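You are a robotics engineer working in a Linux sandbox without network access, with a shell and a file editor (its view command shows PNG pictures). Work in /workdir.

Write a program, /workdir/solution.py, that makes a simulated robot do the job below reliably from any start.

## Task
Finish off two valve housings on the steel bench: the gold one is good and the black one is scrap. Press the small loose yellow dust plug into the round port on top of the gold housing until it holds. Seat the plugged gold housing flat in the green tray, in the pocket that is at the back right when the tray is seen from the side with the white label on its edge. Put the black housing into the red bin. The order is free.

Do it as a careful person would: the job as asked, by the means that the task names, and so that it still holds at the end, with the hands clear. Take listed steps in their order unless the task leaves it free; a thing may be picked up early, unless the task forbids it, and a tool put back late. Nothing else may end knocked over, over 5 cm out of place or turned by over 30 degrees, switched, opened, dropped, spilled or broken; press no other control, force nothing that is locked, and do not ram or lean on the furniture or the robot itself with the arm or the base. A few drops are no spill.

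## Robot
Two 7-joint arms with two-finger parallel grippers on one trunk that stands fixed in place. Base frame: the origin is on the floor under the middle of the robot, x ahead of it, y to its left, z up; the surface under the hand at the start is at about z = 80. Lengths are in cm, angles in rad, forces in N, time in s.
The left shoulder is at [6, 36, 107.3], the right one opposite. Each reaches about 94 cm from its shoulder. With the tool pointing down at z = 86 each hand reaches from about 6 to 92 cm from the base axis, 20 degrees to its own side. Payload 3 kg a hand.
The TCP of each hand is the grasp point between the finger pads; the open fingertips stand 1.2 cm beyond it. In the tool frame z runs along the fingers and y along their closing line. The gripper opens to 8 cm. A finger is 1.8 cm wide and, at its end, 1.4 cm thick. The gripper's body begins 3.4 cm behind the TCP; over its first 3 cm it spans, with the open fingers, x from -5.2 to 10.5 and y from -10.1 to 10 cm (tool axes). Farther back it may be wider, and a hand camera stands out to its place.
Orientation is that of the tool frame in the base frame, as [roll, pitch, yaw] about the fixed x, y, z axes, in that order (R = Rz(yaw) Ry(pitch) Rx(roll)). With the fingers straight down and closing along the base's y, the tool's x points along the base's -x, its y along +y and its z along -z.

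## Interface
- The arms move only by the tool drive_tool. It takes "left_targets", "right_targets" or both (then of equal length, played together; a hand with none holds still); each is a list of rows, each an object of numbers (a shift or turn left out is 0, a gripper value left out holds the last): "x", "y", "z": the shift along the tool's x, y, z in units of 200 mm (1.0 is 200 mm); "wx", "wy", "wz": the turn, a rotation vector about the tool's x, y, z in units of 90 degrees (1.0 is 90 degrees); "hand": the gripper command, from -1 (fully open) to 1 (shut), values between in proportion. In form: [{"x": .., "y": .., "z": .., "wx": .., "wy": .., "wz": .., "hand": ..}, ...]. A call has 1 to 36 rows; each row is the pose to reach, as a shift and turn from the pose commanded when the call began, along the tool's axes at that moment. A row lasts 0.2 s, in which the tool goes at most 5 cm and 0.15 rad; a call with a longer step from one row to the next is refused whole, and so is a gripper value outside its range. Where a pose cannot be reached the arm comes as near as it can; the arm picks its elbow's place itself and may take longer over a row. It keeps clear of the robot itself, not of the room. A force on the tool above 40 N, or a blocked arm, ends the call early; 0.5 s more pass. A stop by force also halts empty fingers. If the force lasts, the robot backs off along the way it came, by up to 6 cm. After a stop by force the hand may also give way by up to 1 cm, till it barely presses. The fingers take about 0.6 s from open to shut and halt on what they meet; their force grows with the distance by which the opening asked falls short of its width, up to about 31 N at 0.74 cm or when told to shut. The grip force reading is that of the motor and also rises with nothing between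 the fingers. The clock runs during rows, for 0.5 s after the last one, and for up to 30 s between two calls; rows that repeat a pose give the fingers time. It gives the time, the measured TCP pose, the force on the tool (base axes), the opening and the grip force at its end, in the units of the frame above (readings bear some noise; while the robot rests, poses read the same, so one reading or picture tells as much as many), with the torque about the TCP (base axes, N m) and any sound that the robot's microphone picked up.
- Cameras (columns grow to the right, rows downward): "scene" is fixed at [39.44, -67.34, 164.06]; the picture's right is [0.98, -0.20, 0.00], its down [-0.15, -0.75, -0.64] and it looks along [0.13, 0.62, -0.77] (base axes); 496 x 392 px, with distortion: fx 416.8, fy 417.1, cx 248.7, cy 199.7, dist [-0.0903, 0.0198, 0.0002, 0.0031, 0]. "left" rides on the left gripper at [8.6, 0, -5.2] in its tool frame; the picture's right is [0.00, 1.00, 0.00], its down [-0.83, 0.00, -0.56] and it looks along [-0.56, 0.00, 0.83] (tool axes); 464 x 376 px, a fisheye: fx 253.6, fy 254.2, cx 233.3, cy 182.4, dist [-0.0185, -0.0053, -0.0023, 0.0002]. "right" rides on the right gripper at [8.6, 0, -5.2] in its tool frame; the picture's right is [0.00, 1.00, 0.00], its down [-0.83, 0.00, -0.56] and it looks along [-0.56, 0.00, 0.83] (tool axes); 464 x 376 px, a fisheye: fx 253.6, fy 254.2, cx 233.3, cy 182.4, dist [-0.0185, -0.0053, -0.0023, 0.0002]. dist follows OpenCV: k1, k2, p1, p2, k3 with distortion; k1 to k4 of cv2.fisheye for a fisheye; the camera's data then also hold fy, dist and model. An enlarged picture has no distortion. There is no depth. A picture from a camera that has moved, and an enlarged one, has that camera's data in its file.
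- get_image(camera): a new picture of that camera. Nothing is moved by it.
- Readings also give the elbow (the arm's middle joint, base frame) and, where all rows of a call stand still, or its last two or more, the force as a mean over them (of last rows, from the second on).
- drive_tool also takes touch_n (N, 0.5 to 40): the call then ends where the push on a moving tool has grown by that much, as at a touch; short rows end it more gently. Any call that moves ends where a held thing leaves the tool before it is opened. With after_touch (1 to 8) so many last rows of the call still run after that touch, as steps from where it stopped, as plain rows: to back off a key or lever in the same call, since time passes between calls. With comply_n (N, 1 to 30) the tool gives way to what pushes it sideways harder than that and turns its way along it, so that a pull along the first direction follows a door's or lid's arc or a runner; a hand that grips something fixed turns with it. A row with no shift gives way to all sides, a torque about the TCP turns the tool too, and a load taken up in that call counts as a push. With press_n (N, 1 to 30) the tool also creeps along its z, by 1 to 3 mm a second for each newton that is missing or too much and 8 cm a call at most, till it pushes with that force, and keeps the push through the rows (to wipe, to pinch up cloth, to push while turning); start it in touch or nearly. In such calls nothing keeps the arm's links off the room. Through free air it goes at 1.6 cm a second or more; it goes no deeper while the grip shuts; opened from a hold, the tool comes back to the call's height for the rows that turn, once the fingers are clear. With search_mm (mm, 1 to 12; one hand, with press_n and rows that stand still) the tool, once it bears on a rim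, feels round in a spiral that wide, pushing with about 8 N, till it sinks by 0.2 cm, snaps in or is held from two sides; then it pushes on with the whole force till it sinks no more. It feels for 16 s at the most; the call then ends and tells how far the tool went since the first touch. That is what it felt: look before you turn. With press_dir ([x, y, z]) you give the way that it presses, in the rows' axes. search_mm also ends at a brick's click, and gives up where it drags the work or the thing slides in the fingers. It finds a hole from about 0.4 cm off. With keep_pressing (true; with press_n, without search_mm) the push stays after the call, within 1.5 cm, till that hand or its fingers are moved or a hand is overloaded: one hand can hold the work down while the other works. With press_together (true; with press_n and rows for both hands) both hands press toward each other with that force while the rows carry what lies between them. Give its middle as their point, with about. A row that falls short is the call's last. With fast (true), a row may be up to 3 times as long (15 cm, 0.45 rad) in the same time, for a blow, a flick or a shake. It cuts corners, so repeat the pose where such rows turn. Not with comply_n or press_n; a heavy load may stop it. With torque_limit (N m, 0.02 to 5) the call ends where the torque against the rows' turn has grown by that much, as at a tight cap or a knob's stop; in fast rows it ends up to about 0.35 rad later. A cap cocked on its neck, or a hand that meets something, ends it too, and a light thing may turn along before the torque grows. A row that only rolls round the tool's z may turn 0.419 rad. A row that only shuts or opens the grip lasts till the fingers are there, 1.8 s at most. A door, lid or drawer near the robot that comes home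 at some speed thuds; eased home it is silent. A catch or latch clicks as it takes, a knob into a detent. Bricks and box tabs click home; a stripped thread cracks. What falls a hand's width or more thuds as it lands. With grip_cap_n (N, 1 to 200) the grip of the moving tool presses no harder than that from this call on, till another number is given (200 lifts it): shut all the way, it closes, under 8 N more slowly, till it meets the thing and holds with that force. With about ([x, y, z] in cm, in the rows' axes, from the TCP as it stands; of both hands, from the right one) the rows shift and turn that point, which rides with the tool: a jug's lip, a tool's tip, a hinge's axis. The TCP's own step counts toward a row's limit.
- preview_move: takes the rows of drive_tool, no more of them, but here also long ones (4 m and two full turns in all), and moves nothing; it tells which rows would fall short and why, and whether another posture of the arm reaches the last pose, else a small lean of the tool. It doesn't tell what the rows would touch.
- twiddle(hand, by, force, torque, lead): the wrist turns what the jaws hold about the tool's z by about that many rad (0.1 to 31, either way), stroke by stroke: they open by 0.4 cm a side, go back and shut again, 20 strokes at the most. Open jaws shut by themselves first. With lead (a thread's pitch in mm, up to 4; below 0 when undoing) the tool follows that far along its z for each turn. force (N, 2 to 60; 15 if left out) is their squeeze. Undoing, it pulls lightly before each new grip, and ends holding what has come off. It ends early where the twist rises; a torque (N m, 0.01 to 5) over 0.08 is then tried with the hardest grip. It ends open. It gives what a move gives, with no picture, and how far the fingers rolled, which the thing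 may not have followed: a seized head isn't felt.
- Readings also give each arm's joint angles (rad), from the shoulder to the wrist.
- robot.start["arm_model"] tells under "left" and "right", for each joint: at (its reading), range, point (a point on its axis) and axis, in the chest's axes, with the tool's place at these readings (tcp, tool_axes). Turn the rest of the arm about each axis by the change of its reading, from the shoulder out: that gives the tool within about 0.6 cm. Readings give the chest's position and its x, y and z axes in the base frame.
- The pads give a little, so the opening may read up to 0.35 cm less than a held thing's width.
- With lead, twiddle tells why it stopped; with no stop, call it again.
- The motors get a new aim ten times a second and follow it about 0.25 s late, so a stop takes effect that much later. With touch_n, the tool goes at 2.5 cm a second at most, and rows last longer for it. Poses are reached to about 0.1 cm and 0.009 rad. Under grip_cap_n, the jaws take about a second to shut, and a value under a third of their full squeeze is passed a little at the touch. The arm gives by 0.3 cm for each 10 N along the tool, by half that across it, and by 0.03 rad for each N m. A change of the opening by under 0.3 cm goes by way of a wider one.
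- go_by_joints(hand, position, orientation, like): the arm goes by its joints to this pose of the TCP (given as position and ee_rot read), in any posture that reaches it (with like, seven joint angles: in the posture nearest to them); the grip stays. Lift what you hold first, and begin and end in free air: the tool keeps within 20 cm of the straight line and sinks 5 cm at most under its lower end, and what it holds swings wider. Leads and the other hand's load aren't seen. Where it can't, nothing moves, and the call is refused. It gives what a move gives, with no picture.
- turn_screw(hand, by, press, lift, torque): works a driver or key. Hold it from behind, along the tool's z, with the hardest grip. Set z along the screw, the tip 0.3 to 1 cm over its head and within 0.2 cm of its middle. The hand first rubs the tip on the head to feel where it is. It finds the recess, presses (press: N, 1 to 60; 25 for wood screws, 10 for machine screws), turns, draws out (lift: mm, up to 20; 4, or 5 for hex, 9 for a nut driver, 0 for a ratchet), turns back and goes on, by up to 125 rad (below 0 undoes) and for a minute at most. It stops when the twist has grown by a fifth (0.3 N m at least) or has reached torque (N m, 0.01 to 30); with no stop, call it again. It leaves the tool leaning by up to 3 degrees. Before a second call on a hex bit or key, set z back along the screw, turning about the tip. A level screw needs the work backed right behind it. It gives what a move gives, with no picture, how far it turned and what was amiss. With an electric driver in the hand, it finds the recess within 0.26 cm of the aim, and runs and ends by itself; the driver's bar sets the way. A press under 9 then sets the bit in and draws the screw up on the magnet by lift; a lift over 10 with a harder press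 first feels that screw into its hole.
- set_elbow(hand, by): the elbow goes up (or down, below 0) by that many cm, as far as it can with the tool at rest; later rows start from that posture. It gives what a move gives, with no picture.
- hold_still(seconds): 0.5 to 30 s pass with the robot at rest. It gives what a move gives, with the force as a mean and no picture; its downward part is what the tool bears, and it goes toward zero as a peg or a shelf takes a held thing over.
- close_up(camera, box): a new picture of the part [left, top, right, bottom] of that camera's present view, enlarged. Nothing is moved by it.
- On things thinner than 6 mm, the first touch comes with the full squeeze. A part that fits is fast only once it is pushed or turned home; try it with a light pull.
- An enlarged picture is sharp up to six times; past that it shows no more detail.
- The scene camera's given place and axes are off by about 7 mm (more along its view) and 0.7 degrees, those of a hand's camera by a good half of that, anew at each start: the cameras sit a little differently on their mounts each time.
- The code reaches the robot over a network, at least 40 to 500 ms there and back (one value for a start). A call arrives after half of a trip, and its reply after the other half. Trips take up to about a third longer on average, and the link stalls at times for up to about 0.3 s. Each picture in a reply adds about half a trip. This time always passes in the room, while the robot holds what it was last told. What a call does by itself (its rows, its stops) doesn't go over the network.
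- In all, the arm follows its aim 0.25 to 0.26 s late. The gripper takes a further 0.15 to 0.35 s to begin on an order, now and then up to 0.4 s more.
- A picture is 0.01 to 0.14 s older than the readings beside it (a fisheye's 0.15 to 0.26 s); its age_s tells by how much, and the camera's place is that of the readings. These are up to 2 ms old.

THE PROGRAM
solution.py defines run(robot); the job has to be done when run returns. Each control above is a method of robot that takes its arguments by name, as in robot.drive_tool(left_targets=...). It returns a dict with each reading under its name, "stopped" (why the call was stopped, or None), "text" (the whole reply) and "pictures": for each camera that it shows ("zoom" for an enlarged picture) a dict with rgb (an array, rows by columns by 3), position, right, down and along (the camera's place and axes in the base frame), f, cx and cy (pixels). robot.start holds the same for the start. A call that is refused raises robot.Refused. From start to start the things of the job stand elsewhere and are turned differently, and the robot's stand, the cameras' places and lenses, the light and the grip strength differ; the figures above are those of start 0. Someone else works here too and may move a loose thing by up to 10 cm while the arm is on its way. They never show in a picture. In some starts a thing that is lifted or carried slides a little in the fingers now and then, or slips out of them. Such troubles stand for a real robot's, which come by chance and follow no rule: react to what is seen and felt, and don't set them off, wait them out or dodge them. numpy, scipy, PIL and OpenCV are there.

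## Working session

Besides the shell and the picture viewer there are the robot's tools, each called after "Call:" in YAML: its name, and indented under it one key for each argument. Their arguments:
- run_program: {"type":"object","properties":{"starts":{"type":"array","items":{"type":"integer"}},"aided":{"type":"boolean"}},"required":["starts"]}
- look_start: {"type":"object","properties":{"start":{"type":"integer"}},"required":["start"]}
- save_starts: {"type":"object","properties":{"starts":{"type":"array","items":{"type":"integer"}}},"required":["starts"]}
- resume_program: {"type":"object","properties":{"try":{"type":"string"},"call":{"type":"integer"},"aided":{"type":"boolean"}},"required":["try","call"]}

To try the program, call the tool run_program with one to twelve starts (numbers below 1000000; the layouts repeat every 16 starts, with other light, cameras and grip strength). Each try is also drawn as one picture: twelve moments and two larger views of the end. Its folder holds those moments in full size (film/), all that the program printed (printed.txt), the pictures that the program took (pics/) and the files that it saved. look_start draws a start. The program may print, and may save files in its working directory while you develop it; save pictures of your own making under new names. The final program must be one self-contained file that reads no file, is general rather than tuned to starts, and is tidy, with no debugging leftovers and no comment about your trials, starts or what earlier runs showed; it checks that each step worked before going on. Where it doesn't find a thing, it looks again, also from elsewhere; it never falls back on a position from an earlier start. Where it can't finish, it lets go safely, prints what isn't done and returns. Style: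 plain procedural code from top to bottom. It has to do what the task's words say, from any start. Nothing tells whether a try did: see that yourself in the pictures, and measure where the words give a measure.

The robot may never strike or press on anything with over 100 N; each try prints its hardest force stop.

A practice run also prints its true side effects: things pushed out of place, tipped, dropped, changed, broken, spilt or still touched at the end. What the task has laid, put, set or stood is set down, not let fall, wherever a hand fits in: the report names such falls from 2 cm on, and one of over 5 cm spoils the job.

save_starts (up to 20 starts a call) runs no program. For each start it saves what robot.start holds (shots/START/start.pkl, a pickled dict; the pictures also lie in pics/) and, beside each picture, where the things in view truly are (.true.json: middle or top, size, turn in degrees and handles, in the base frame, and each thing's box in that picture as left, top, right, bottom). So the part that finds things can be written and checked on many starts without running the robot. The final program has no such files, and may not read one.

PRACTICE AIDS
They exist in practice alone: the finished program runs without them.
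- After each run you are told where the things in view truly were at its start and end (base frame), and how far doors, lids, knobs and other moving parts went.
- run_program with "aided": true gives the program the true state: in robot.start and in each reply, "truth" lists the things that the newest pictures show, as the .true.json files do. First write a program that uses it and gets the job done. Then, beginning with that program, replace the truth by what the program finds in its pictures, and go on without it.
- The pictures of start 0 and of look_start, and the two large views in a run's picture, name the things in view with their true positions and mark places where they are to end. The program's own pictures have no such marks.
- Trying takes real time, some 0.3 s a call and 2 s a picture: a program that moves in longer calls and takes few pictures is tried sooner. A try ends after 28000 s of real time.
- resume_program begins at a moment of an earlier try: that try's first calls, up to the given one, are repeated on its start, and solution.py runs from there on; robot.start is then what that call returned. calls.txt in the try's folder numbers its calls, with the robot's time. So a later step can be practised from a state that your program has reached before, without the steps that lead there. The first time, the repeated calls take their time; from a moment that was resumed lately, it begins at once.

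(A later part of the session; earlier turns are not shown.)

```bash
cd /workdir; sed -n 930,1405p dev/main.py
```

```text
                    for view in views])
    hues = seen[..., None] * (rgb - rgb.mean(axis=2, keepdims=True)) / (rgb.max(axis=2, keepdims=True) + 20)
    shared = (hues * hues.sum(axis=0)).sum(axis=2) / (norm(hues.sum(axis=0), axis=1) + 1e-9)
    alike = (shared > 0.15) & (shared > 0.8 * norm(hues, axis=2))
    solid = (alike.sum(axis=0) >= 3) & ~(seen & ~alike).any(axis=0)
    heights = (solid.reshape(MAP_CELLS[0] // 8, -1, len(levels)) * (levels + 0.75)).max(axis=2)
    state["clutter"] = np.kron(heights, np.ones((8, 8))).astype(np.float32)


def survey(robot):
    """Takes the first look round: colour cast, the things of the job, and what else stands in the way."""
    views = []
    for hand in SIDE:
        picture = robot.start["pictures"][hand]
        steel = picture["rgb"][20:150, 80:380].reshape(-1, 3).astype(np.float32)
        steel = steel[(steel.max(axis=1) < 240) & (steel.min(axis=1) > 0.6 * steel.max(axis=1) + 10)]
        state["white"][hand] = np.median(steel / steel.mean(axis=1, keepdims=True), axis=0)
        state["lens"][hand], state["aim"][hand] = make_view(hand, picture), tool(hand)
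        views.append(state["lens"][hand])
    for hand in ("right", "left"):
        move(hand, LOOKOUTS[hand][0])
    for hand in SIDE:
        views.append(wide_view(hand))
    for name in ("bin", "tray"):
        attempt(f"find the {name}", find, name)
    for name in (GOLD, BLACK, "plug"):
        spot(THINGS[name]["hand"], name)
    state["sites"] = [pose[:2, 3] for pose in state["known"].values()]
    map_clutter(views)


# ---------------------------------------------------------------- gripping and letting go

def pinch(place, yaw, tilt):
    """The tool pose whose fingertips' middle is at this place."""
    return hand_pose(place, yaw, tilt) @ shift(0, 0, -FINGERTIP)


def lying_frame(name):
    """A known thing's pose with its axes renamed so that z is the most upward one, and its size along them."""
    pose = state["known"][name]
    if name == "plug":
        pose = pose @ turn("z", np.degrees(np.arctan2(pose[2, 1], pose[2, 0])))
    up = int(np.argmax(np.abs(pose[2, :3])))
    x, z = np.eye(3)[(up + 1) % 3], np.eye(3)[up] * np.sign(pose[2, up])
    axes = np.column_stack([x, np.cross(z, x), z])
    return pose @ frame(rotation=axes), np.abs(axes.T @ THINGS[name]["size"])


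def free_grips(name):
    """The grips that the hand can take on a known thing, cheapest first, as (cost, grip); new ones are preferred.

    A grip gives the thing's pose in the tool frame, its width between the fingers, and their opening before.
    """
    hand, ground, options = THINGS[name]["hand"], terrain(name), []
    base, sizes = lying_frame(name)
    for yaw in range(0, 360, 30 if sizes[0] == sizes[1] else 90):
        length, size, height = sizes[[1, 0, 2]] if yaw % 180 == 90 else sizes
        for opening, narrow in ((min(8.0, size + 2.4), 0), (size + 1.2, 1.0)):
            tips = box_skin(fingers(opening))
            for tilt, end, deep in itertools.product(TILTS, (0, -1, 1), (0,) if name == "plug" else (0, 1)):
                depth = 1.07 + 0.45 * deep - 0.9 * abs(np.sin(np.radians(tilt)))
                place = (end * max(length / 2 - 1.1, 0.55), 0, height / 2 - depth)
                goal = base @ turn("z", yaw) @ pinch(place, 0, tilt)
                cost = awkwardness(hand, goal, tips, ground)
                if cost < np.inf:
                    cost += narrow + 0.6 * abs(end) + abs(tilt) / 20 + 0.8 * abs(deep - (abs(tilt) > 30))
                    cost += 0.7 * sum(norm(goal - tried) < 0.6 for tried in state["tried"])
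                    grip = dict(name=name, pose=inv(goal) @ state["known"][name], size=size, opening=opening)
                    options.append((cost + turning(hand, tool(hand), goal) / 300, grip))
    return sorted(options, key=lambda option: option[0])


def choose_grip(name, goals):
    """The free grip that best serves one of the tool poses which goals(grip, ground) offers; None if none does.

    The grip's home is the pose that the thing has at that goal.
    """
    hand, ground, chosen = THINGS[name]["hand"], terrain(name), (np.inf, None)
    for cost, grip in free_grips(name):
        if cost < chosen[0]:
            further, goal = best(goals(grip, ground))
            if further < np.inf:
                way = [lifted(pose, 3) for pose in (state["known"][name] @ inv(grip["pose"]), goal)]
                further += turning(hand, *way) / 200 + 0.5 * sum(strain(hand, pose) == np.inf
                                                                 for pose in between(hand, way, 6, 15))
                chosen = best([chosen, (cost + further, dict(grip, home=goal @ grip["pose"]))])
    return chosen[1]


def grasp(name, goals):
    """Grips a known thing so that it can be taken to one of its goals; False if no grip is free."""
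    hand = THINGS[name]["hand"]
    grip = choose_grip(name, goals)
    if grip is None:
        return False
    guide = GOLD if name == "plug" and state["plug"] == IN_PORT else name
    on_guide = inv(state["known"][guide]) @ state["known"][name]
    approach = on_guide @ inv(grip["pose"])
    state["tried"].append(state["known"][guide] @ approach)
    set_opening(hand, grip["opening"])
    travel(hand, lifted(state["known"][guide] @ approach, 4.5))
    off = confirm(hand, guide)
    if off is None or off > 1.0:
        raise RuntimeError(f"the {guide} is no longer where it was seen")
    move(hand, lifted(state["known"][guide] @ approach, 3.5))
    if feel(hand, lifted(state["known"][guide] @ approach, 0.3)):
        raise RuntimeError(f"the hand met something on its way down to the {name}")
    if (confirm(hand, guide, 0.4) or 0) > 0.5:
        raise RuntimeError(f"the {guide} is no longer where it was seen")
    settle(hand, state["known"][guide] @ approach)
    set_opening(hand, grip["size"] + 0.7)
    squeeze(hand, LIGHT_GRIP if name == "plug" else FULL_GRIP)
    if abs(width(hand) - grip["size"]) > 0.45:
        raise RuntimeError(f"the fingers closed to {width(hand):.1f} cm, not on the {name}")
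    origin = state["known"][guide] @ on_guide
    pose = inv(tool(hand)) @ origin
    pose[1, 3] = grip["pose"][1, 3]
    state["held"][hand] = dict(grip, pose=pose, origin=origin)
    state["last seen"][name] = state["known"].pop(name)[:3, 3]
    return True


def measure_load(hand):
    """Measures where the held thing now sits between the pads, if enough of it is in sight."""
    held = state["held"][hand]
    name, pose = held["name"], tool(hand) @ held["pose"]
    view = close_view(hand, corners(name, pose), 0.8)
    if in_sight(view, name, pose) < 0.15:
        return
    pose, score = fit(name, pose, [view], BETWEEN_PADS, 0.8, axes=view["tool"][:3, :3], least_seen=0.08)
    if score < 0.55:
        raise RuntimeError(f"the {name} is not where it was in the fingers")
    held["pose"] = inv(view["tool"]) @ pose


def release(hand, height=5):
    """Opens the fingers, notes where the thing was left, and lifts the hand off it."""
    held, state["held"][hand] = state["held"][hand], None
    set_opening(hand, min(8, width(hand) + 1.6))
    if held:
        state["known"][held["name"]] = tool(hand) @ held["pose"]
    rise(hand, height)


def set_down(hand, pose):
    """Takes the held thing to this pose, lowers it until it touches, and lets it go."""
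    goal = pose @ inv(state["held"][hand]["pose"])
    travel(hand, lifted(goal, 2.5))
    feel(hand, lifted(goal, -1.0), 0.2)
    release(hand)


# ---------------------------------------------------------------- things that lie badly

def free_places(name):
    """Places on the bench between the things of the job, as (cost, place); those with room round them are cheap."""
    room = distance_transform_edt(terrain(name)[..., 1] < state["bench"] + 0.2) * MAP_CELL
    hull = cv2.convexHull(np.array(state["sites"] + [state["known"][name][:2, 3]], np.float32))
    return [(max(0, 10 - room[tuple(cells(place))]) + norm(place - state["known"][name][:3, 3]) / 15, place)
            for place in map_points(state["bench"], 8) if cv2.pointPolygonTest(hull, tuple(place[:2]), True) > 2.5]


def bench_goals(grip, ground, place):
    """Tool poses that set the held thing on the bench at this place; the more upright it is, the cheaper."""
    name, options = grip["name"], []
    hand, tips = THINGS[name]["hand"], box_skin(fingers(grip["size"] + 1.6))
    for offset, tilt in itertools.product(range(-120, 121, 40), TILTS):
        pose = hand_pose((0, 0, 0), middle_yaw(hand, place) + offset, tilt) @ grip["pose"]
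        pose[:3, 3] = 0
        pose[:3, 3] = *place[:2], rest_height(name, pose)
        goal = pose @ inv(grip["pose"])
        angle = min(lean(pose), 180 - lean(pose)) if name == BLACK else lean(pose)
        options.append((awkwardness(hand, goal, tips, ground, 0.15) + angle / 5, goal))
    return options


def drag_clear(name, place):
    """Draws a thing toward a free place with the shut fingertips on its top."""
    hand, ground, tips, options = THINGS[name]["hand"], terrain(name), box_skin(fingers(0)), []
    base, sizes = lying_frame(name)
    way = (place - base[:3, 3]) * (1, 1, 0)
    way = unit(way) * min(norm(way), 7)
    for x, y, yaw, tilt in itertools.product((0, -1, 1), (0, -1, 1), range(0, 360, 15), TILTS[::2]):
        point = apply(base, np.r_[np.maximum(sizes[:2] / 2 - 0.9, 0) * (x, y), sizes[2] / 2])
        start = pinch(point, yaw, tilt) @ shift(0.9 * np.sign(tilt), 0, 0)
        cost = max(awkwardness(hand, shift(*(share * way)) @ start, tips, ground) for share in (0, 0.5, 1))
        options.append((cost + abs(tilt) / 20 + 0.5 * (abs(x) + abs(y)), start))
    start = cheapest(options, f"the {name} lies where the hand can't get at it")
    travel(hand, lifted(start, 4))
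    set_opening(hand, 0)
    if not feel(hand, lifted(start, -0.6), 0.3):
        raise RuntimeError(f"the {name} is no longer where it was seen")
    goal = shift(*way) @ tool(hand)
    drive(hand, steps(hand, [goal], 0.5, 3.0), press_n=6, press_dir=(-goal[2, :3]).tolist())
    state["aim"][hand] = tool(hand)
    rise(hand, 5)


def put_right(name):
    """Brings a thing that lies badly to a free place on the bench, as nearly upright as one grip can."""
    hand = THINGS[name]["hand"]
    place = cheapest(free_places(name), "there is no free place on the bench")
    if grasp(name, lambda grip, ground: bench_goals(grip, ground, place)):
        rise(hand, LIFT)
        set_down(hand, state["held"][hand]["home"])
    else:
        drag_clear(name, place)


# ---------------------------------------------------------------- the black housing

def bin_goals(grip, ground):
    """The lowest tool poses in the bin. The hand is wider than the bin, so a wall goes between it and its camera."""
    pose, options = state["known"]["bin"], []
    load = apply(grip["pose"], box_skin(HOUSING))
    tips = np.vstack([box_skin(fingers(min(8, grip["size"] + 1.6))), load])
    for yaw, side in ((0, -1), (180, 1)):
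        goal = pose @ hand_pose((side * 3.3, -2.4, BIN_RIM - 8.3), yaw, 12)
        gap = apply(goal, load)[:, 2].min() - pose[2, 3] - BIN_FLOOR
        touching = lifted(goal, max(0, -gap))
        fall = (goal @ grip["pose"])[2, 3] + max(0, -gap) - pose[2, 3] - BIN_FLOOR - 1.05
        cost = strain("right", lifted(touching, 14.5)) + 2 * max(0, gap + 0.2) + fall
        clear = headroom("right", lifted(touching, 0.5), tips, ground)[0] > 0
        options.append((cost + strain("right", touching) if clear else np.inf, touching))
    return options


def bin_holds_housing():
    """Looks down into the bin for a dark patch that isn't red."""
    place = state["known"]["bin"][:3, 3]
    goal = view_pose("right", place, coordinates("right", tool("right"))[3], 34, 30, skip="bin")
    travel("right", LOOKOUTS["right"][0] if goal is None else goal)
    if confirm("right", "bin", 1.5) is None:
        del state["known"]["bin"]
        raise RuntimeError("the bin is no longer where it was seen")
    view = wide_view("right")
    points = apply(state["known"]["bin"], grid(np.arange(-6, 6, 0.25), np.arange(-10, 10, 0.25), [BIN_FLOOR + 1]))
    pixels = project(view, points[~hidden(view, points, "bin")])
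    dark = (sample(tint(view, "black"), pixels) > 0.8) & (sample(tint(view, "red"), pixels) < 0.6)
    return dark.sum() * 0.25 ** 2 > 1.5


def scrap_housing():
    """Sets the black housing down in the bin; tells whether it is there."""
    if "bin" not in state["known"]:
        find("bin")
    if BLACK not in state["known"] and bin_holds_housing():
        return True
    find(BLACK)
    find("bin")
    if (np.abs(apply(inv(state["known"]["bin"]), state["known"][BLACK][:3, 3])) < (6, 10, BIN_RIM)).all():
        return True
    if not grasp(BLACK, bin_goals):
        put_right(BLACK)
        return False
    rise("right", LIFT)
    held = state["held"]["right"]
    in_bin = inv(state["known"]["bin"]) @ held["home"] @ inv(held["pose"])
    for _ in range(3):
        travel("right", lifted(state["known"]["bin"] @ in_bin, 14.5))
        off = confirm("right", "bin", 1.5)
        if off is not None and off < 1.5:
            break
        if off is None and spot("right", "bin") is None:
            raise RuntimeError("the bin is no longer where it was seen")
    else:
        raise RuntimeError("the bin does not stay where it was seen")
    goal = state["known"]["bin"] @ in_bin
    settle("right", lifted(goal, 14), 0.25)
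    lowest = lifted(goal, state["known"]["bin"][2, 3] + BIN_RIM - 8.3 - goal[2, 3])
    if not feel("right", lifted(goal, 1.5)):
        feel("right", lowest, 0.15)
    if tool("right")[2, 3] > goal[2, 3] + 4:
        rise("right", 4)
        raise RuntimeError("the hand met something on its way into the bin")
    release("right", 13)
    del state["known"][BLACK]
    return bin_holds_housing()


# ---------------------------------------------------------------- the plug

def port_goals(grip, ground):
    """Tool poses that hold the plug home in the port; the camera should see most of the housing before the plug."""
    housing, tips, options = state["known"][GOLD], box_skin(fingers(grip["size"] + 1.6)), []
    for spin in range(0, 360, 20):
        goal = housing @ PLUG_SEAT @ turn("z", spin) @ inv(grip["pose"])
        cost = awkwardness("left", goal, tips, ground, 0.15)
        options.append((cost + 1.5 * max(0, -goal[:3, 0] @ housing[:3, 0]), goal))
    return options


def look_for_plug_in_port():
    """Looks across the gold housing from low down, where a plug in its port shows beyond its outline."""
    pose, votes = state["known"][GOLD], []
    points = apply(pose @ PLUG_SEAT, grid(*[np.linspace(-0.3, 0.3, 3)] * 2, np.linspace(0.2, 0.8, 3)))
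    across = np.degrees(np.arctan2(pose[1, 0], pose[0, 0])) + np.array([-115, -65, 65, 115, -90, 90])
    middle = middle_yaw("left", pose[:3, 3])
    for offset in sorted((across - middle + 180) % 360 - 180, key=abs):
        goal = view_pose("left", pose[:3, 3], middle + offset, -25, 18, skip=GOLD)
        if goal is None:
            continue
        travel("left", goal)
        view = close_view("left", points, 2.0)
        free = ~hidden(view, points, GOLD) & ~crossed(placed(pose, HOUSING), eye(view), points, margin=0.12)
        if free.sum() >= 5:
            votes.append(np.median(sample(tint(view, "yellow"), project(view, points[free]))) > 0.45)
        if votes.count(False) == 2:
            state["plug"] = LOOSE_PLUG
            return
        if votes.count(True) == 2:
            state["plug"] = FAST if state["plug"] == FAST else IN_PORT
            return


def plug_holds():
    """A light pull on the gripped plug: if it holds, the housing rises with it."""
    confirm("left", GOLD, 0.4)
    pose, start = state["known"][GOLD], tool("left")
    move("left", lifted(start, 0.7))
    risen, score = fit(GOLD, lifted(pose, 0.35), [close_view("left", corners(GOLD, pose))],
                       (0.03, 0.03, 1, 0.05, 0.05, 0.01), 0.7, least_seen=0.1)
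    if score < 0.5 or (risen @ PLUG_SEAT)[2, 3] - (pose @ PLUG_SEAT)[2, 3] < 0.35:
        state["plug"] = LOOSE_PLUG
        return False
    state["plug"] = FAST
    feel("left", lifted(start, -0.15), 0.12)
    release("left")
    del state["known"]["plug"]
    return True


def press_plug():
    """Presses the loose plug into the port of the gold housing until it holds."""
    find(GOLD)
    if lean(state["known"][GOLD]) > 4:
        return put_right(GOLD)
    if state["plug"] == IN_PORT or "plug" not in state["known"]:
        look_for_plug_in_port()
    if state["plug"] == IN_PORT:
        state["known"]["plug"] = state["known"][GOLD] @ PLUG_SEAT
    else:
        find("plug")
    if not grasp("plug", port_goals):
        beside = norm(state["known"]["plug"][:3, 3] - state["known"][GOLD][:3, 3]) < 6
        return put_right(GOLD if beside and lean(state["known"]["plug"]) < 135 else "plug")
    held, forces = state["held"]["left"], [16, 22, 28]
    home = inv(state["known"][GOLD]) @ held["home"]
    if state["plug"] == IN_PORT:
        squeeze("left", FULL_GRIP)
        if plug_holds():
            return
        squeeze("left", LIGHT_GRIP)
    rise("left", LIFT)
    measure_load("left")
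    for _ in range(6):
        travel("left", lifted(state["known"][GOLD] @ home @ inv(held["pose"]), PLUG_STEM + 1.7))
        off = confirm("left", GOLD)
        if off is None:
            raise RuntimeError("the gold housing is no longer where it was seen")
        if off > 1.0:
            continue
        measure_load("left")
        goal = state["known"][GOLD] @ home @ inv(held["pose"])
        move("left", lifted(goal, PLUG_STEM + 1.2))
        settle("left", lifted(goal, PLUG_STEM + 0.3), 0.08)
        call("drive_tool", left_targets=[{}] * 5, press_n=forces[0], search_mm=3, grip_cap_n=FULL_GRIP,
             press_dir=(-goal[2, :3]).tolist())
        state["aim"]["left"] = tool("left")
        check_hold("left")
        if plug_holds():
            return
        squeeze("left", LIGHT_GRIP)
        rise("left", 1.5)
        forces = forces[1:] or forces
    raise RuntimeError("the plug does not hold in the port")


# ---------------------------------------------------------------- the gold housing

def pocket_goals(grip, ground):
    """The two tool poses that seat the housing in its pocket."""
    tips = box_skin(fingers(min(8, grip["size"] + 1.6)))
    goals = [state["known"]["tray"] @ SEAT @ turn("z", yaw) @ inv(grip["pose"]) for yaw in (0, 180)]
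    return [(awkwardness("left", goal, tips, ground, 0.1), goal) for goal in goals]


def is_seated():
    local = inv(state["known"]["tray"] @ SEAT) @ state["known"][GOLD]
    return (np.abs(local[:3, 3]) < (0.6, 0.6, 0.3)).all() and lean(local) < 4.5 and abs(local[0, 0]) > 0.98


def seat_housing():
    """True if the plugged gold housing is seen to sit in the back right pocket; else takes it there."""
    find("tray")
    find(GOLD)
    if is_seated():
        look_for_plug_in_port()
        return state["plug"] == FAST
    if not grasp(GOLD, pocket_goals):
        put_right(GOLD)
        return False
    rise("left", LIFT)
    held = state["held"]["left"]
    home = inv(state["known"]["tray"]) @ held["home"]
    for _ in range(4):
        travel("left", lifted(state["known"]["tray"] @ home @ inv(held["pose"]), 2.0))
        off = confirm("left", "tray")
        if off is None:
            raise RuntimeError("the tray is no longer where it was seen")
        measure_load("left")
        goal = state["known"]["tray"] @ home @ inv(held["pose"])
        settle("left", lifted(goal, 1.3))
        feel("left", lifted(goal, -0.5), 0.15)
        if tool("left")[2, 3] < goal[2, 3] + 0.4:
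            break
        move("left", lifted(goal, 2.0))
    else:
        raise RuntimeError("the gold housing does not go into its pocket")
    release("left")
    return False


# ---------------------------------------------------------------- the job

def attempt(text, action, *arguments):
    """Gives what the action gives, or prints why it failed and gives None."""
    try:
        return action(*arguments)
    except (RuntimeError, state["robot"].Refused) as trouble:
        print(f"Could not {text} this time: {trouble}")
        return None


def let_go(hand):
    """After a failure: sets a held thing back where it came from, or else straight down, and lifts the hand."""
    held = state["held"][hand]
    if held:
        attempt("set the load back", set_down, hand, held["origin"])
    if state["held"][hand]:
        attempt("lower the load", feel, hand, lifted(tool(hand), state["bench"] - tool(hand)[2, 3]))
    if state["held"][hand] or tool(hand)[2, 3] < state["bench"] + 6:
        attempt("lift the hand", release, hand)


def try_step(hand, text, step):
    attempt("park the other hand", park, OTHER[hand])
    done = attempt(text, step)
    if done is None:
        let_go(hand)
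    return bool(done)


def run(robot):
    state.update(robot=robot, readings=dict(robot.start), aim={}, white={}, lens={}, calibrated=set(),
                 held={hand: None for hand in SIDE}, mount={hand: np.zeros(6) for hand in SIDE},
                 known={}, filled=[], sites=[], tried=[], plug=LOOSE_PLUG, bench=80.0,
                 clutter=np.zeros(MAP_CELLS, np.float32))
    state["last seen"] = {}
    scrap, plug, seat = ("put the black housing into the bin", "press the plug into the gold housing",
                         "seat the gold housing in the tray")
    scrapped = seated = False
    attempt("look round", survey, robot)
    for tries in (8, 3):
        for _ in range(tries):
            scrapped = scrapped or try_step("right", scrap, scrap_housing)
        for _ in range(2 * tries):
            if state["plug"] != FAST:
                try_step("left", plug, press_plug)
            elif not seated:
                seated = try_step("left", seat, seat_housing)
    for hand in SIDE:
        attempt("park a hand", park, hand)
    todo = [text for text, done in ((scrap, scrapped), (plug, state["plug"] == FAST), (seat, seated)) if not done]
    print("Not done: " + "; ".join(todo) if todo else "The job is done.")
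```

```bash
cd /workdir; cat dev/hooks.py; cat dev/build.sh; cat dev/sum.sh; cat dev/ed.py; cat dev/off.py; ls runs | tail -30
```

```text
# ======== development hooks (not in the final program) ========
import pickle as _pickle, time as _time, os as _os, inspect as _inspect
_LOG=[]; _N=[0]; _SHOTS=[]; _CASES=[]
def _p(*a):
    _LOG.append('%5.0f '%state['readings'].get('time_s',0)+' '.join(str(x) for x in a))
def _l(v,n=2): return '['+' '.join('%g'%x for x in np.round(v,n)+0)+']'
def _fmt(T):
    return '%s%s'%(_l(T[:3,3]),_l(Rotation.from_matrix(T[:3,:3]).as_euler('ZYX',degrees=True),0))
def _draw(view,name,pose,text):
    im=np.clip(view['rgb'],0,255).astype(np.uint8).copy()
    pts,_=outline(view,shape(name),pose); W=apply(pose,pts); hid=hidden(view,W,name)
    for u,h in zip(project(view,W),hid):
        if abs(u).max()<2000: cv2.circle(im,(int(u[0]*16),int(u[1]*16)),14,(255,0,255) if h else (0,255,255),-1,cv2.LINE_AA,4)
    cv2.putText(im,'%d %s'%(len(_SHOTS),text),(3,22),0,0.8,(255,255,255),4); cv2.putText(im,'%d %s'%(len(_SHOTS),text),(3,22),0,0.8,(0,0,0),2)
    _SHOTS.append(cv2.resize(im,(310,310),interpolation=cv2.INTER_AREA))
def _true(name,pose):
    t=state.get('truth') or []
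    key={'gold housing':'valve housing','black housing':'valve housing','plug':'dust plug','tray':'part tray','bin':'reject bin'}[name]
    c=[x for x in t if x['name']==key and 'centre' in x]
    return min(c,key=lambda x:norm(np.array(x['centre'])-pose[:3,3])) if c else None
def _truth(name,pose):
    x=_true(name,pose)
    return 'err%s T(%s,%s)'%(_l(pose[:3,3]-x['centre'],1),x.get('yaw'),x.get('tilt')) if x else ''
_depth=[0]
_fit0,_best0,_call0=fit,best_fit,call
def _slim(v): return dict(v,rgb=np.clip(v['rgb']*state['white'][v['hand']]+.5,0,255).astype(np.uint8),tints={})
_SLIM={}
def _wrapfit(f,tag):
    def g(name,*a,**k):
        who=_inspect.stack()[1].function
        if _depth[0]==0: snap=_pickle.loads(_pickle.dumps({q:state[q] for q in ('known','held','mount','white','filled','plug','bench','calibrated')}))
        _depth[0]+=1
        try: r=f(name,*a,**k)
        finally: _depth[0]-=1
        if _depth[0]==0:
            v=a[1][-1]
            _p('#%d'%len(_SHOTS),who,name.split()[0],_fmt(r[0]),'S%.2f'%r[1],_truth(name,r[0]),('mount %s'%_l(state['mount'][v['hand']]*[1,1,1,57.3,57.3,57.3])) if k.get('mount_too') else '',('inhand '+_fmt(inv(v['tool'])@r[0])) if 'axes' in k else '')
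            _CASES.append(dict(n=len(_SHOTS),who=who,tag=tag,name=name,a0=a[0],views=[_SLIM.setdefault(id(x),(x,_slim(x)))[1] for x in a[1]],rest=a[2:],k=k,state=snap,result=r,true=_true(name,r[0]),truth=state.get('truth')))
            _draw(v,name,r[0],'%s %.2f'%(who,r[1]))
        return r
    return g
fit=_wrapfit(_fit0,'fit'); best_fit=_wrapfit(_best0,'best')
def call(control,**k):
    r=_call0(control,**k)
    h='left' if 'left_targets' in k else 'right' if 'right_targets' in k else k.get('hand','left')
    rows=k.get(h+'_targets',[])
    ex=[l for l in r['text'].split('\n') if not l.startswith(('left_','right_','chest','time_s','left joints','right joints'))]
    who=[f.function for f in _inspect.stack()[1:5] if f.function not in ('drive','move')][0]
    _p(' ',h[0],who,len(rows),_l(coordinates(h,tool(h)),1),'w',width(h),'F',_l(r.get(h+'_force'),0),'j',_l(r[h+'_joint angles'][4:],1),*['!! '+e[:260] for e in ex])
    return r
_look0=look_for_plug_in_port
def look_for_plug_in_port():
    b=state['plug']; _look0(); _p('LOOK',b,'->',state['plug'])
_print0=print
def _dump():
    _N[0]+=1
    _pickle.dump({k:v for k,v in state.items() if k!='robot'},open('state%d.pkl'%_N[0],'wb'))
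def print(*a):
    _dump(); _p('PRINT',*a); _print0('%.0fs'%state['readings']['time_s'],*a)
    if sum('PRINT' in l and 'nowhere' in l for l in _LOG)>=2 or _N[0]>12: raise SystemExit
class _Spy:
    def __init__(s,r):
        s.r=r; s.start=r.start; s.Refused=r.Refused
        if not all(h in r.start['pictures'] for h in SIDE):
            s.start=dict(r.hold_still(seconds=0.5)); s.start['pictures']={h:r.get_image(camera=h)['pictures'][h] for h in SIDE}
    def __getattr__(s,n):
        def f(**k):
            r=getattr(s.r,n)(**k)
            if r.get('truth'): state['truth']=r['truth']
            return r
        return f
def _logged(_run0):
  def run(robot):
    t0=_time.time(); c0=_time.process_time()
    try: _run0(_Spy(robot))
    except SystemExit: pass
    finally:
        _p('REAL %.0f CPU %.0f'%(_time.time()-t0,_time.process_time()-c0))
        open('log.txt','w').write('\n'.join(_LOG)+'\n')
        ims=list(_SHOTS)
        for k in range(0,len(ims),24):
            part=ims[k:k+24]
            while len(part)%6: part.append(np.zeros_like(ims[0]))
            cv2.imwrite('sheet%d.jpg'%(k//24),np.vstack([np.hstack(part[i:i+6]) for i in range(0,len(part),6)])[...,::-1])
        for c in _CASES:
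            for v in c['views']:
                if v['rgb'].ndim==3: v['rgb']=cv2.imencode('.png',v['rgb'])[1].ravel()
        _pickle.dump(_CASES,open('cases.pkl','wb'))
  return run
run=_logged(run)
#!/bin/bash
cd /workdir
if [ "$1" = final ]; then cp dev/main.py solution.py; else cat dev/main.py dev/hooks.py $1 > solution.py; fi
python3 -m py_compile solution.py && wc -l solution.py
#!/bin/bash
# summary of runs
for d in /workdir/runs/$1; do echo "== $(basename $d) $(tail -1 $d/log.txt)"; grep -h "PRINT\|thud\|left the tool\|40 N\|blocked" $d/log.txt | cut -c1-170; done
p='/workdir/dev/main.py'; s=open(p).read()
def rep(a,b):
    global s
    assert s.count(a)==1,(s.count(a),a)
    s=s.replace(a,b)
def save(): open(p,'w').write(s)
import sys,pickle,numpy as np
sys.path.insert(0,'/workdir/dev')
import main as M
from main import *
np.set_printoptions(precision=2,suppress=True,linewidth=160)
def load(p):
    state.update(pickle.load(open(p,'rb')))
    if 'plugged' in state: state['plug']=FAST if state['plugged'] else LOOSE_PLUG
019_start4
019_start5
019_start6
019_start7
019_start8
020_start10
020_start11
020_start12
020_start13
020_start14
020_start15
020_start9
021_start12
021_start13
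021_start14
021_start15
021_start19
021_start21
021_start23
021_start28
022_start16
022_start17
022_start18
022_start20
022_start22
022_start24
022_start25
022_start26
022_start27
022_start29
```

```bash
cd /workdir; cut -c1-230 runs/022_start26/log.txt | sed -n 1,140p
```

```text
    2   r survey 7 [55 -28.1 114 0.2 15 0] w 7.96 F [0 -1 0] j [0 1.5 0.1]
    4   l survey 9 [55 10.1 114 0.2 15 -0.1] w 8.0 F [0 0 0] j [0.1 1.6 0.5]
    4 #0 spot bin [54.08 -20.75 85.73][75 0 0] S0.99 err[-0.3 -0.2 -0.5] T(75.0,0)  
    4 #1 spot tray [76.53 14.43 80.61][88 0 0] S0.90 err[0.3 -0.6 -0.2] T(-92.0,0)  
    4 #2 spot gold [44.46 13.4 83.11][-55 90 -48] S1.00 err[0.7 0.6 2] T(84.0,0)  
    4 #3 spot black [45.14 1.35 80.21][-25 0 0] S1.00 err[-0.5 -0.1 -0.9] T(155.0,0)  
    4 #4 spot plug [44.19 11.09 79.55][174 86 -180] S0.35 err[-9.8 -11.9 -1.5] T(-90.0,0)  
    4 #5 spot plug [54.31 22.46 80.87][0 0 0] S0.97 err[0.3 -0.5 -0.1] T(-90.0,0)  
   14   l travel 10 [45.9 40.1 116 0.2 0.1 0.1] w 8.0 F [0 1 -1] j [0 1.3 -0.1]
   14 #6 spot black [45.14 1.36 80.21][-25 0 0] S1.00 err[-0.5 0 -0.9] T(155.0,0)  
   18   r travel 13 [37.9 2.2 93.1 53.4 -10.1 0] w 7.96 F [0 0 1] j [0 0.4 -0.1]
   18 #7 calibrate black [45.76 1.94 80.54][-25 0 0] S1.00 err[0.2 0.5 -0.6] T(155.0,0) mount [0.3 0.28 0.3 -0.07 0.47 0.51] 
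   22   r travel 13 [50.3 1.5 97.8 -6.3 10 0.1] w 7.96 F [1 0 1] j [0.1 1.1 0.7]
   22 #8 calibrate black [45.47 1.5 80.79][-25 0 0] S1.00 err[-0.1 0.1 -0.3] T(155.0,0) mount [0.37 -0.07 -0.11 -0.39 0.08 0.23] 
   27   r travel 20 [50 4.7 90.8 123.3 10.1 -0.2] w 7.96 F [0 0 -1] j [-0.4 0.9 -1.1]
   27 #9 calibrate black [45.51 1.39 81.14][-25 0 0] S1.00 err[-0.1 0 0] T(155.0,0) mount [0.25 0.11 -0.39 -0.39 0.12 0.16] 
   31   r travel 13 [42.6 1.2 94.3 183.1 27.8 0.3] w 7.96 F [0 -1 0] j [-0.9 0.4 -1.6]
   31 #10 calibrate black [45.51 1.4 81.11][-25 0 0] S1.00 err[-0.1 0 0] T(155.0,0) mount [0.26 0.14 -0.36 -0.29 0.1 0.2] 
   36   r travel 20 [51.8 -20.5 108.9 47.1 18.3 0] w 7.96 F [0 0 0] j [-0.1 1.4 -0.4]
   39   r travel 9 [54.9 -28 114 0 15 -0.1] w 7.96 F [0 0 0] j [0 1.5 0.1]
   39 #11 spot bin [54.29 -20.49 86.26][74 0 0] S0.99 err[-0.1 0 0.1] T(75.0,0)  
   41   r set_opening 2 [54.9 -28.1 114 0 15 -0.1] w 7.96 F [0 0 -1] j [0 1.5 0.1]
   45   r travel 14 [45.5 1.3 87 65.2 -7.1 -0.2] w 7.96 F [0 0 0] j [-0.1 0.4 -0.3]
   45 #12 confirm black [45.5 1.4 81.1][-25 0 0] S1.00 err[-0.1 0 0] T(155.0,0)  
   46   r grasp 3 [45.4 1.3 85.9 65.2 -7.1 -0.2] w 7.96 F [-1 0 0] j [-0.2 0.4 -0.3]
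   49   r feel 10 [45.4 1.2 82.7 65.2 -7.1 -0.2] w 7.96 F [0 0 0] j [-0.2 0.3 -0.2]
   49 #13 confirm black [45.49 1.42 81.13][-25 0 0] S0.99 err[-0.1 0 0] T(155.0,0)  
   51   r settle 3 [45.5 1.2 82.4 65.2 -7.1 -0.2] w 7.96 F [1 0 0] j [-0.2 0.3 -0.2]
   52   r set_opening 2 [45.5 1.2 82.4 65.2 -7.1 -0.2] w 6.7 F [0 0 0] j [-0.2 0.3 -0.2]
   54   r squeeze 4 [45.5 1.2 82.4 65.2 -7.2 -0.2] w 5.93 F [0 0 0] j [-0.2 0.3 -0.2]
   56   r rise 4 [45.5 1.2 85 65.2 -7.1 -0.2] w 5.93 F [-1 0 -1] j [-0.2 0.4 -0.3]
   60   r travel 20 [55.6 -24.4 98.7 74.3 11.9 -0.5] w 5.93 F [1 1 -1] j [-0.2 1 -0.9]
   60 #14 confirm bin [54.25 -20.32 86.26][75 0 0] S0.89 err[-0.1 0.2 0.1] T(75.0,0)  
   62   r settle 3 [55.7 -24.1 98.2 74.8 11.9 -0.5] w 5.93 F [0 0 0] j [-0.2 1 -0.9]
   66   r feel 20 [55.6 -24.2 89.3 75.3 11.9 -0.4] w 5.93 F [0 0 0] j [-0.3 0.8 -0.8]
   69   r feel 10 [55.7 -24.2 85.6 75.3 11.9 -0.4] w 5.93 F [0 0 -1] j [-0.4 0.7 -0.8]
   72   r feel 13 [55.7 -24.2 84.1 75.3 11.9 -0.4] w 5.93 F [0 -1 -1] j [-0.4 0.7 -0.7]
   74   r set_opening 2 [55.8 -24.2 84.1 75.3 11.9 -0.4] w 7.54 F [-1 0 0] j [-0.4 0.7 -0.7]
   76   r rise 6 [55.7 -24.2 97.2 75.3 11.9 -0.4] w 7.54 F [0 0 1] j [-0.2 1 -0.9]
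   78   r travel 6 [55.4 -16.2 107 75.1 34 0.2] w 7.54 F [0 0 0] j [-0.5 1.6 -0.6]
   78 #15 confirm bin [54.25 -20.44 86.31][75 0 0] S1.00 err[-0.2 0.1 0.1] T(75.0,0)  
   82   r travel 17 [46 -44.1 116 -0.2 -0.2 -0.1] w 7.54 F [0 0 1] j [0 1.3 -0.2]
   85   l travel 10 [55.1 9.9 114.1 0.2 14.9 -0.2] w 8.0 F [0 0 0] j [0.1 1.6 0.5]
   85 #16 spot gold [44.47 13.39 83.18][-56 90 -49] S1.00 err[0.7 0.6 2.1] T(84.0,0)  
   89   l travel 11 [45.9 20.7 96.1 -40.5 -9.8 -0.2] w 8.0 F [1 0 0] j [0.2 0.5 -0.5]
   89 #17 calibrate gold [44.59 13.85 82.65][4 90 11] S0.43 err[0.8 1.1 1.5] T(84.0,0) mount [0.31 0.18 0.09 0.01 0.16 -0.05] 
   93   l travel 13 [48.6 15.1 100.3 19.5 9.9 0.1] w 8.0 F [0 0 0] j [0.2 1 0.7]
   93 #18 calibrate gold [43.7 13.42 82.36][81 90 87] S0.79 err[-0.1 0.6 1.3] T(84.0,0) mount [-0.17 -0.17 -0.63 0.35 -0.01 0.02] 
   98   l travel 20 [38.6 15.1 92.5 -111 9.9 0.1] w 8.0 F [0 1 1] j [-0.2 0.7 -1.2]
   98 #19 calibrate gold [43.36 13.78 81.79][86 90 91] S0.70 err[-0.4 1 0.7] T(84.0,0) mount [0.29 -0.44 0.58 1.17 0.25 -0.59] 
  102   l travel 13 [40.4 13.1 95 -170.7 27.9 0] w 8.0 F [-1 -1 0] j [-0.8 0.3 -1.6]
  102 #20 calibrate gold [43.37 13.75 85.55][88 90 92] S0.64 err[-0.4 1 4.4] T(84.0,0) mount [0.14 1.46 -2.8 2.1 0.87 -1.42] 
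  105   l travel 12 [47.5 12.1 92.5 -200.8 -10 0] w 8.0 F [0 0 -1] j [0 0.9 -3]
  105 #21 calibrate gold [43.49 13.89 78.22][69 90 73] S0.42 err[-0.3 1.1 -2.9] T(84.0,0) mount [0.05 -2.25 4.03 -0.03 1.56 -1.95] 
  110   l travel 20 [46.5 2.6 105.6 -80.2 15.3 -0.2] w 8.0 F [0 0 0] j [-0.2 1.3 -0.6]
  113   l travel 12 [46 -2 112 -20 28.1 -0.3] w 8.0 F [0 0 1] j [0.2 1.8 0.4]
  113 #22 spot gold [70.05 -3.16 81.44][-96 0 90] S0.26 err[14.5 22.1 -0.1] T(165.0,0)  
  118   l travel 16 [70.1 8.1 108 -120.1 30.1 -0.2] w 8.0 F [-1 0 0] j [-0.6 1.3 -1.4]
  123   l travel 21 [52 26 112 0 15.1 0.2] w 8.0 F [0 0 0] j [0 1.5 0.2]
  123 #23 spot gold [72.17 -3.26 82.27][84 0 0] S0.51 err[-7.8 -22.9 0.4] T(-92.0,0)  
  127   l travel 10 [38.6 10.8 92.8 24.6 -20.1 0.2] w 8.0 F [1 0 0] j [-0.5 0.5 1.6]
  130   l travel 12 [41.5 15.7 94.2 -35.6 -6.1 0.1] w 8.0 F [0 0 0] j [0 0.5 -0.1]
  135   l travel 15 [47.3 19 93 -115.5 -20.1 -0.1] w 8.0 F [-1 0 0] j [0.5 0.8 -2.1]
  135 #24 spot gold [71.77 -3.38 81.36][84 0 0] S0.81 err[-8.2 -23 -0.5] T(-92.0,0)  
  139   l travel 13 [50.5 11.5 92.9 -195.6 -20 -0.2] w 8.0 F [0 1 0] j [0.2 1.2 -3.1]
  144   l travel 20 [53.4 10.6 106.5 -69.2 2.6 0.1] w 8.0 F [0 0 0] j [0 1.1 -0.7]
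  147   l travel 13 [55 10 114 -0.2 14.7 -0.1] w 8.0 F [0 0 1] j [0.2 1.6 0.4]
  147 #25 spot gold [44.46 13.39 83.17][-54 90 -48] S1.00 err[0.7 0.6 2.1] T(84.0,0)  
  151   l travel 11 [45.8 20.7 96.1 -40.6 -10.2 -0.1] w 8.0 F [0 -1 0] j [-0.2 0.5 -0.2]
  151 #26 calibrate gold [44.5 13.79 82.61][-1 90 6] S0.44 err[0.7 1 1.5] T(84.0,0) mount [0.24 0.19 0 0.1 0.14 -0.03] 
  155   l travel 13 [48.7 15 100.4 19.5 10.1 0.1] w 8.0 F [0 0 0] j [0.1 1 0.7]
  155 #27 calibrate gold [43.6 13.37 82.44][86 90 92] S0.79 err[-0.2 0.6 1.3] T(84.0,0) mount [-0.14 -0.23 -0.63 0.43 -0.12 -0.01] 
  160   l travel 20 [38.6 15 92.5 -111 10.2 0] w 8.0 F [0 0 0] j [-0.4 0.7 -1]
  160 #28 calibrate gold [43.34 13.83 81.91][88 90 94] S0.70 err[-0.5 1 0.8] T(84.0,0) mount [0.34 -0.32 0.7 1.49 0.28 -0.59] 
  164   l travel 13 [40.4 13.2 95.2 -170.8 28.2 0.1] w 8.0 F [1 0 0] j [-1.1 0.5 -1.4]
  164 #29 calibrate gold [43.45 13.8 85.48][9 90 15] S0.30 err[-0.3 1 4.4] T(84.0,0) mount [0.19 0.4 -2.96 -0.88 0.56 -0.98] 
  167   l travel 12 [47.4 12.1 92.7 -200.8 -10.1 0.1] w 8.0 F [0 0 0] j [0.2 0.9 -3.1]
  167 #30 calibrate gold [43.46 13.9 78.71][52 90 56] S0.43 err[-0.3 1.1 -2.4] T(84.0,0) mount [0.07 -1.95 3.7 0.33 1.55 -1.91] 
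  172   l travel 20 [46.5 2.7 105.6 -80.2 15.1 -0.1] w 8.0 F [0 0 0] j [-0.1 1.3 -0.6]
  176   l travel 12 [46 -1.9 112 -20 27.9 0] w 8.0 F [0 0 0] j [0.4 1.9 0.2]
  176 #31 spot gold [69.4 -3.87 82.21][84 0 90] S0.37 err[13.9 21.4 0.7] T(165.0,0)  
  180   l travel 16 [70 8 108 -120.1 30.2 0.2] w 8.0 F [-1 0 1] j [-0.2 1.2 -1.6]
  186   l travel 21 [52 26.1 112 -0.1 15.1 0] w 8.0 F [0 1 0] j [-0.1 1.5 0.3]
  186 #32 spot gold [72 -3.07 82.53][84 0 0] S0.51 err[-8 -22.7 0.6] T(-92.0,0)  
  190   l travel 10 [38.6 10.9 93 24.7 -19.9 0.2] w 8.0 F [0 0 0] j [-0.8 0.6 1.8]
  193   l travel 12 [41.6 15.6 94.2 -35.3 -6.3 0.1] w 8.0 F [0 1 0] j [-0.4 0.6 0.2]
  193 #33 spot gold [43.85 12.23 81.02][84 0 0] S1.00 err[0.1 -0.6 -0.1] T(84.0,0)  
  196   l travel 4 [45.5 19.5 93.9 -41.9 -9.9 0] w 8.0 F [-1 0 0] j [-0.4 0.5 0]
  196 #34 calibrate gold [43.81 12.58 80.97][84 0 0] S1.00 err[0 -0.2 -0.1] T(84.0,0) mount [0.17 -0.18 -0.1 0.11 0.2 0] 
  200   l travel 13 [48.1 14.2 98.2 18.3 9.9 0] w 8.0 F [0 0 0] j [0.1 1 0.7]
  200 #35 calibrate gold [43.73 12.59 80.83][84 0 0] S1.00 err[-0.1 -0.2 -0.3] T(84.0,0) mount [0.11 -0.27 -0.07 0.22 0.27 0.03] 
  205   l travel 20 [38.7 14.4 90.9 -111.6 10.1 -0.1] w 8.0 F [0 0 0] j [-0.5 0.7 -0.9]
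  205 #36 calibrate gold [43.75 12.68 81.1][84 0 0] S1.00 err[-0.1 -0.1 0] T(84.0,0) mount [0.2 -0.24 -0.31 -0.07 0.28 -0.1] 
  209   l travel 13 [40.9 12.1 94.3 -171.6 28.1 0.1] w 8.0 F [-1 1 0] j [-1.2 0.6 -1.4]
  209 #37 calibrate gold [43.74 12.67 81.07][84 0 0] S0.97 err[-0.1 -0.1 0] T(84.0,0) mount [0.23 -0.22 -0.28 0.02 0.17 -0.04] 
  214   l travel 20 [52.2 10.4 110.1 -34.2 17.7 -0.1] w 8.0 F [0 0 -1] j [0.1 1.5 -0.2]
  216   l travel 7 [55 10 114 -0.1 15.1 0.1] w 8.0 F [0 0 0] j [0.3 1.6 0.3]
  216 #38 spot plug [53.98 22.81 81.05][1 0 0] S0.97 err[0 -0.2 0] T(-90.0,0)  
  220   l travel 10 [53.5 30.2 93.9 -25.2 -10.2 0] w 8.0 F [0 -1 0] j [-0.2 0.5 -0.2]
  220 #39 measure plug [53.99 22.85 80.98][1 0 0] S0.82 err[0 -0.2 0] T(-90.0,0)  
  224   l set_opening 2 [53.5 30.2 93.9 -25.2 -10.2 -0.1] w 3.6 F [0 0 0] j [-0.2 0.5 -0.2]
  227   l travel 11 [54 22.8 86.6 -79.1 -0.1 0.1] w 3.6 F [0 0 0] j [-0.7 0.6 -0.7]
  227 #40 confirm plug [53.98 22.83 81][1 0 0] S0.78 err[0 -0.2 0] T(-90.0,0)  
  228   l grasp 3 [53.9 22.8 85.6 -79.1 -0.1 0.1] w 3.6 F [0 0 1] j [-0.7 0.6 -0.6]
  231   l feel 10 [54 22.8 82.5 -79.1 -0.1 0.1] w 3.6 F [1 0 1] j [-0.8 0.6 -0.6]
  231 #41 confirm plug [54 22.82 81][1 0 0] S0.93 err[0 -0.2 0] T(-90.0,0)  
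  232   l settle 3 [54.1 22.8 82.2 -79.1 -0.1 0.1] w 3.6 F [0 0 0] j [-0.8 0.6 -0.6]
  234   l set_opening 2 [54.1 22.8 82.2 -79.1 -0.1 0.1] w 1.9 F [0 1 0] j [-0.8 0.6 -0.6]
  236   l squeeze 4 [54.1 22.8 82.2 -79.1 -0.1 0.1] w 1.31 F [0 1 -1] j [-0.8 0.6 -0.6]
  238   l rise 4 [54.1 22.8 84.8 -79.1 -0.1 0.1] w 1.31 F [0 0 0] j [-0.7 0.6 -0.6]
  238 #42 measure_load plug [53.99 22.8 83.54][1 1 1] S1.00 err[0 -0.2 -0.1] T(-90.0,1)  inhand [0.05 -0.06 1.24][100 -1 -179]
  242   l travel 18 [43.8 11.4 86.2 -175.8 -0.9 -1] w 1.31 F [1 0 1] j [-1 0.8 -1.8]
  242 #43 confirm gold [43.73 12.64 81.08][84 0 0] S1.00 err[-0.1 -0.2 0] T(84.0,0)  
  242 #44 measure_load plug [43.93 11.2 85.07][-96 1 0] S0.88 err[-0.1 -0.2 0.1] T(173.0,1)  inhand [0.15 0.18 1.15][100 -2 -179]
  244   l press_plug 3 [43.6 11.5 85.6 -176.3 -1 -2.1] w 1.31 F [0 1 -1] j [-1 0.7 -1.8]
  246   l settle 3 [43.6 11.6 84.7 -176.3 -1 -2.1] w 1.31 F [0 0 0] j [-1 0.7 -1.8]
  248   l press_plug 5 [43.7 11.6 83.8 -176.4 -0.8 -2.2] w 1.22 F [-1 2 2] j [-1.1 0.7 -1.8] !! the left tool went since the first touch: [0.0, -0.01, -0.07] !! heard: snap !! stopped in row 5 (left hand): it sank and bears again,
  248 #45 confirm gold [43.69 12.7 81.1][84 0 0] S0.99 err[-0.1 -0.2 0] T(83.0,0)  
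  250   l plug_holds 3 [43.6 11.6 84.5 -176.3 -0.8 -2.2] w 1.22 F [-1 0 -1] j [-1 0.7 -1.8]
  250 #46 plug_holds gold [43.7 12.72 81.74][83 0 2] S0.95 err[0 -0.2 -0.1] T(83.0,1)  
  252   l feel 10 [43.6 11.5 83.8 -176.4 -0.8 -2.1] w 1.22 F [0 0 -1] j [-1.1 0.7 -1.8] !! stopped in row 9 (left hand): the force on the tool changed by as much as was asked; the commanded pose now lies on the row's line, as far 
  254   l set_opening 2 [43.6 11.5 83.8 -176.4 -0.8 -2.1] w 2.81 F [0 0 -1] j [-1.1 0.7 -1.8]
  255   l rise 4 [43.6 11.6 88.9 -176.3 -0.8 -2.1] w 2.81 F [0 0 -1] j [-0.9 0.8 -1.9]
  257   l set_opening 2 [43.6 11.6 88.9 -176.3 -0.8 -2.1] w 7.99 F [0 1 0] j [-0.9 0.8 -1.9]
  262   l travel 20 [52.3 10.4 108.2 -40.5 11.2 -0.5] w 7.99 F [0 0 0] j [-0.2 1.4 0]
  264   l travel 8 [55 10 114 0 14.9 -0.1] w 7.99 F [0 0 1] j [-0.1 1.6 0.6]
  264 #47 spot tray [76.19 14.81 80.82][88 0 0] S0.90 err[0 -0.2 0] T(-92.0,0)  
  264 #48 spot gold [72.43 -3.83 81.41][84 0 90] S0.41 err[-7.6 -23.4 -0.5] T(-92.0,0)  
  269   l travel 7 [46 -2 112 -20 28 0.1] w 7.99 F [1 1 0] j [-0.4 1.9 0.8]
  269 #49 spot gold [43.71 12.67 81.07][84 0 0] S1.00 err[0 -0.1 0] T(84.0,0)  
  274   l travel 10 [45.2 20 94 -41.7 -10.1 0.1] w 7.99 F [0 0 0] j [-1.2 0.9 0.4]
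  274 #50 measure gold [43.72 12.7 81.05][84 0 0] S1.00 err[0 -0.1 -0.1] T(84.0,0)  
  279   l set_opening 2 [45.3 20 94 -41.7 -10 0.1] w 5.18 F [0 -1 -1] j [-1.2 0.9 0.4]
  281   l travel 11 [43.7 12.6 86.7 -96.4 -0.1 0] w 5.18 F [0 0 -1] j [-1.2 1 -0.3]
  281 #51 confirm gold [43.69 12.71 81.06][83 0 0] S1.00 err[0 -0.1 0] T(84.0,0)  
  283   l grasp 3 [43.7 12.7 85.7 -96.3 -0.1 0] w 5.18 F [0 1 -1] j [-1.3 1 -0.3]
  286   l feel 10 [43.7 12.7 82.5 -96.3 -0.1 0] w 5.18 F [0 -1 -1] j [-1.3 1 -0.3]
  286 #52 confirm gold [43.69 12.72 81.07][83 0 0] S0.99 err[0 -0.1 0] T(84.0,0)  
  287   l settle 3 [43.6 12.8 82.3 -96.3 -0.1 0] w 5.18 F [0 0 0] j [-1.3 1 -0.3]
  289   l set_opening 2 [43.6 12.8 82.3 -96.3 -0.1 0] w 3.52 F [0 0 1] j [-1.3 1 -0.3]
```

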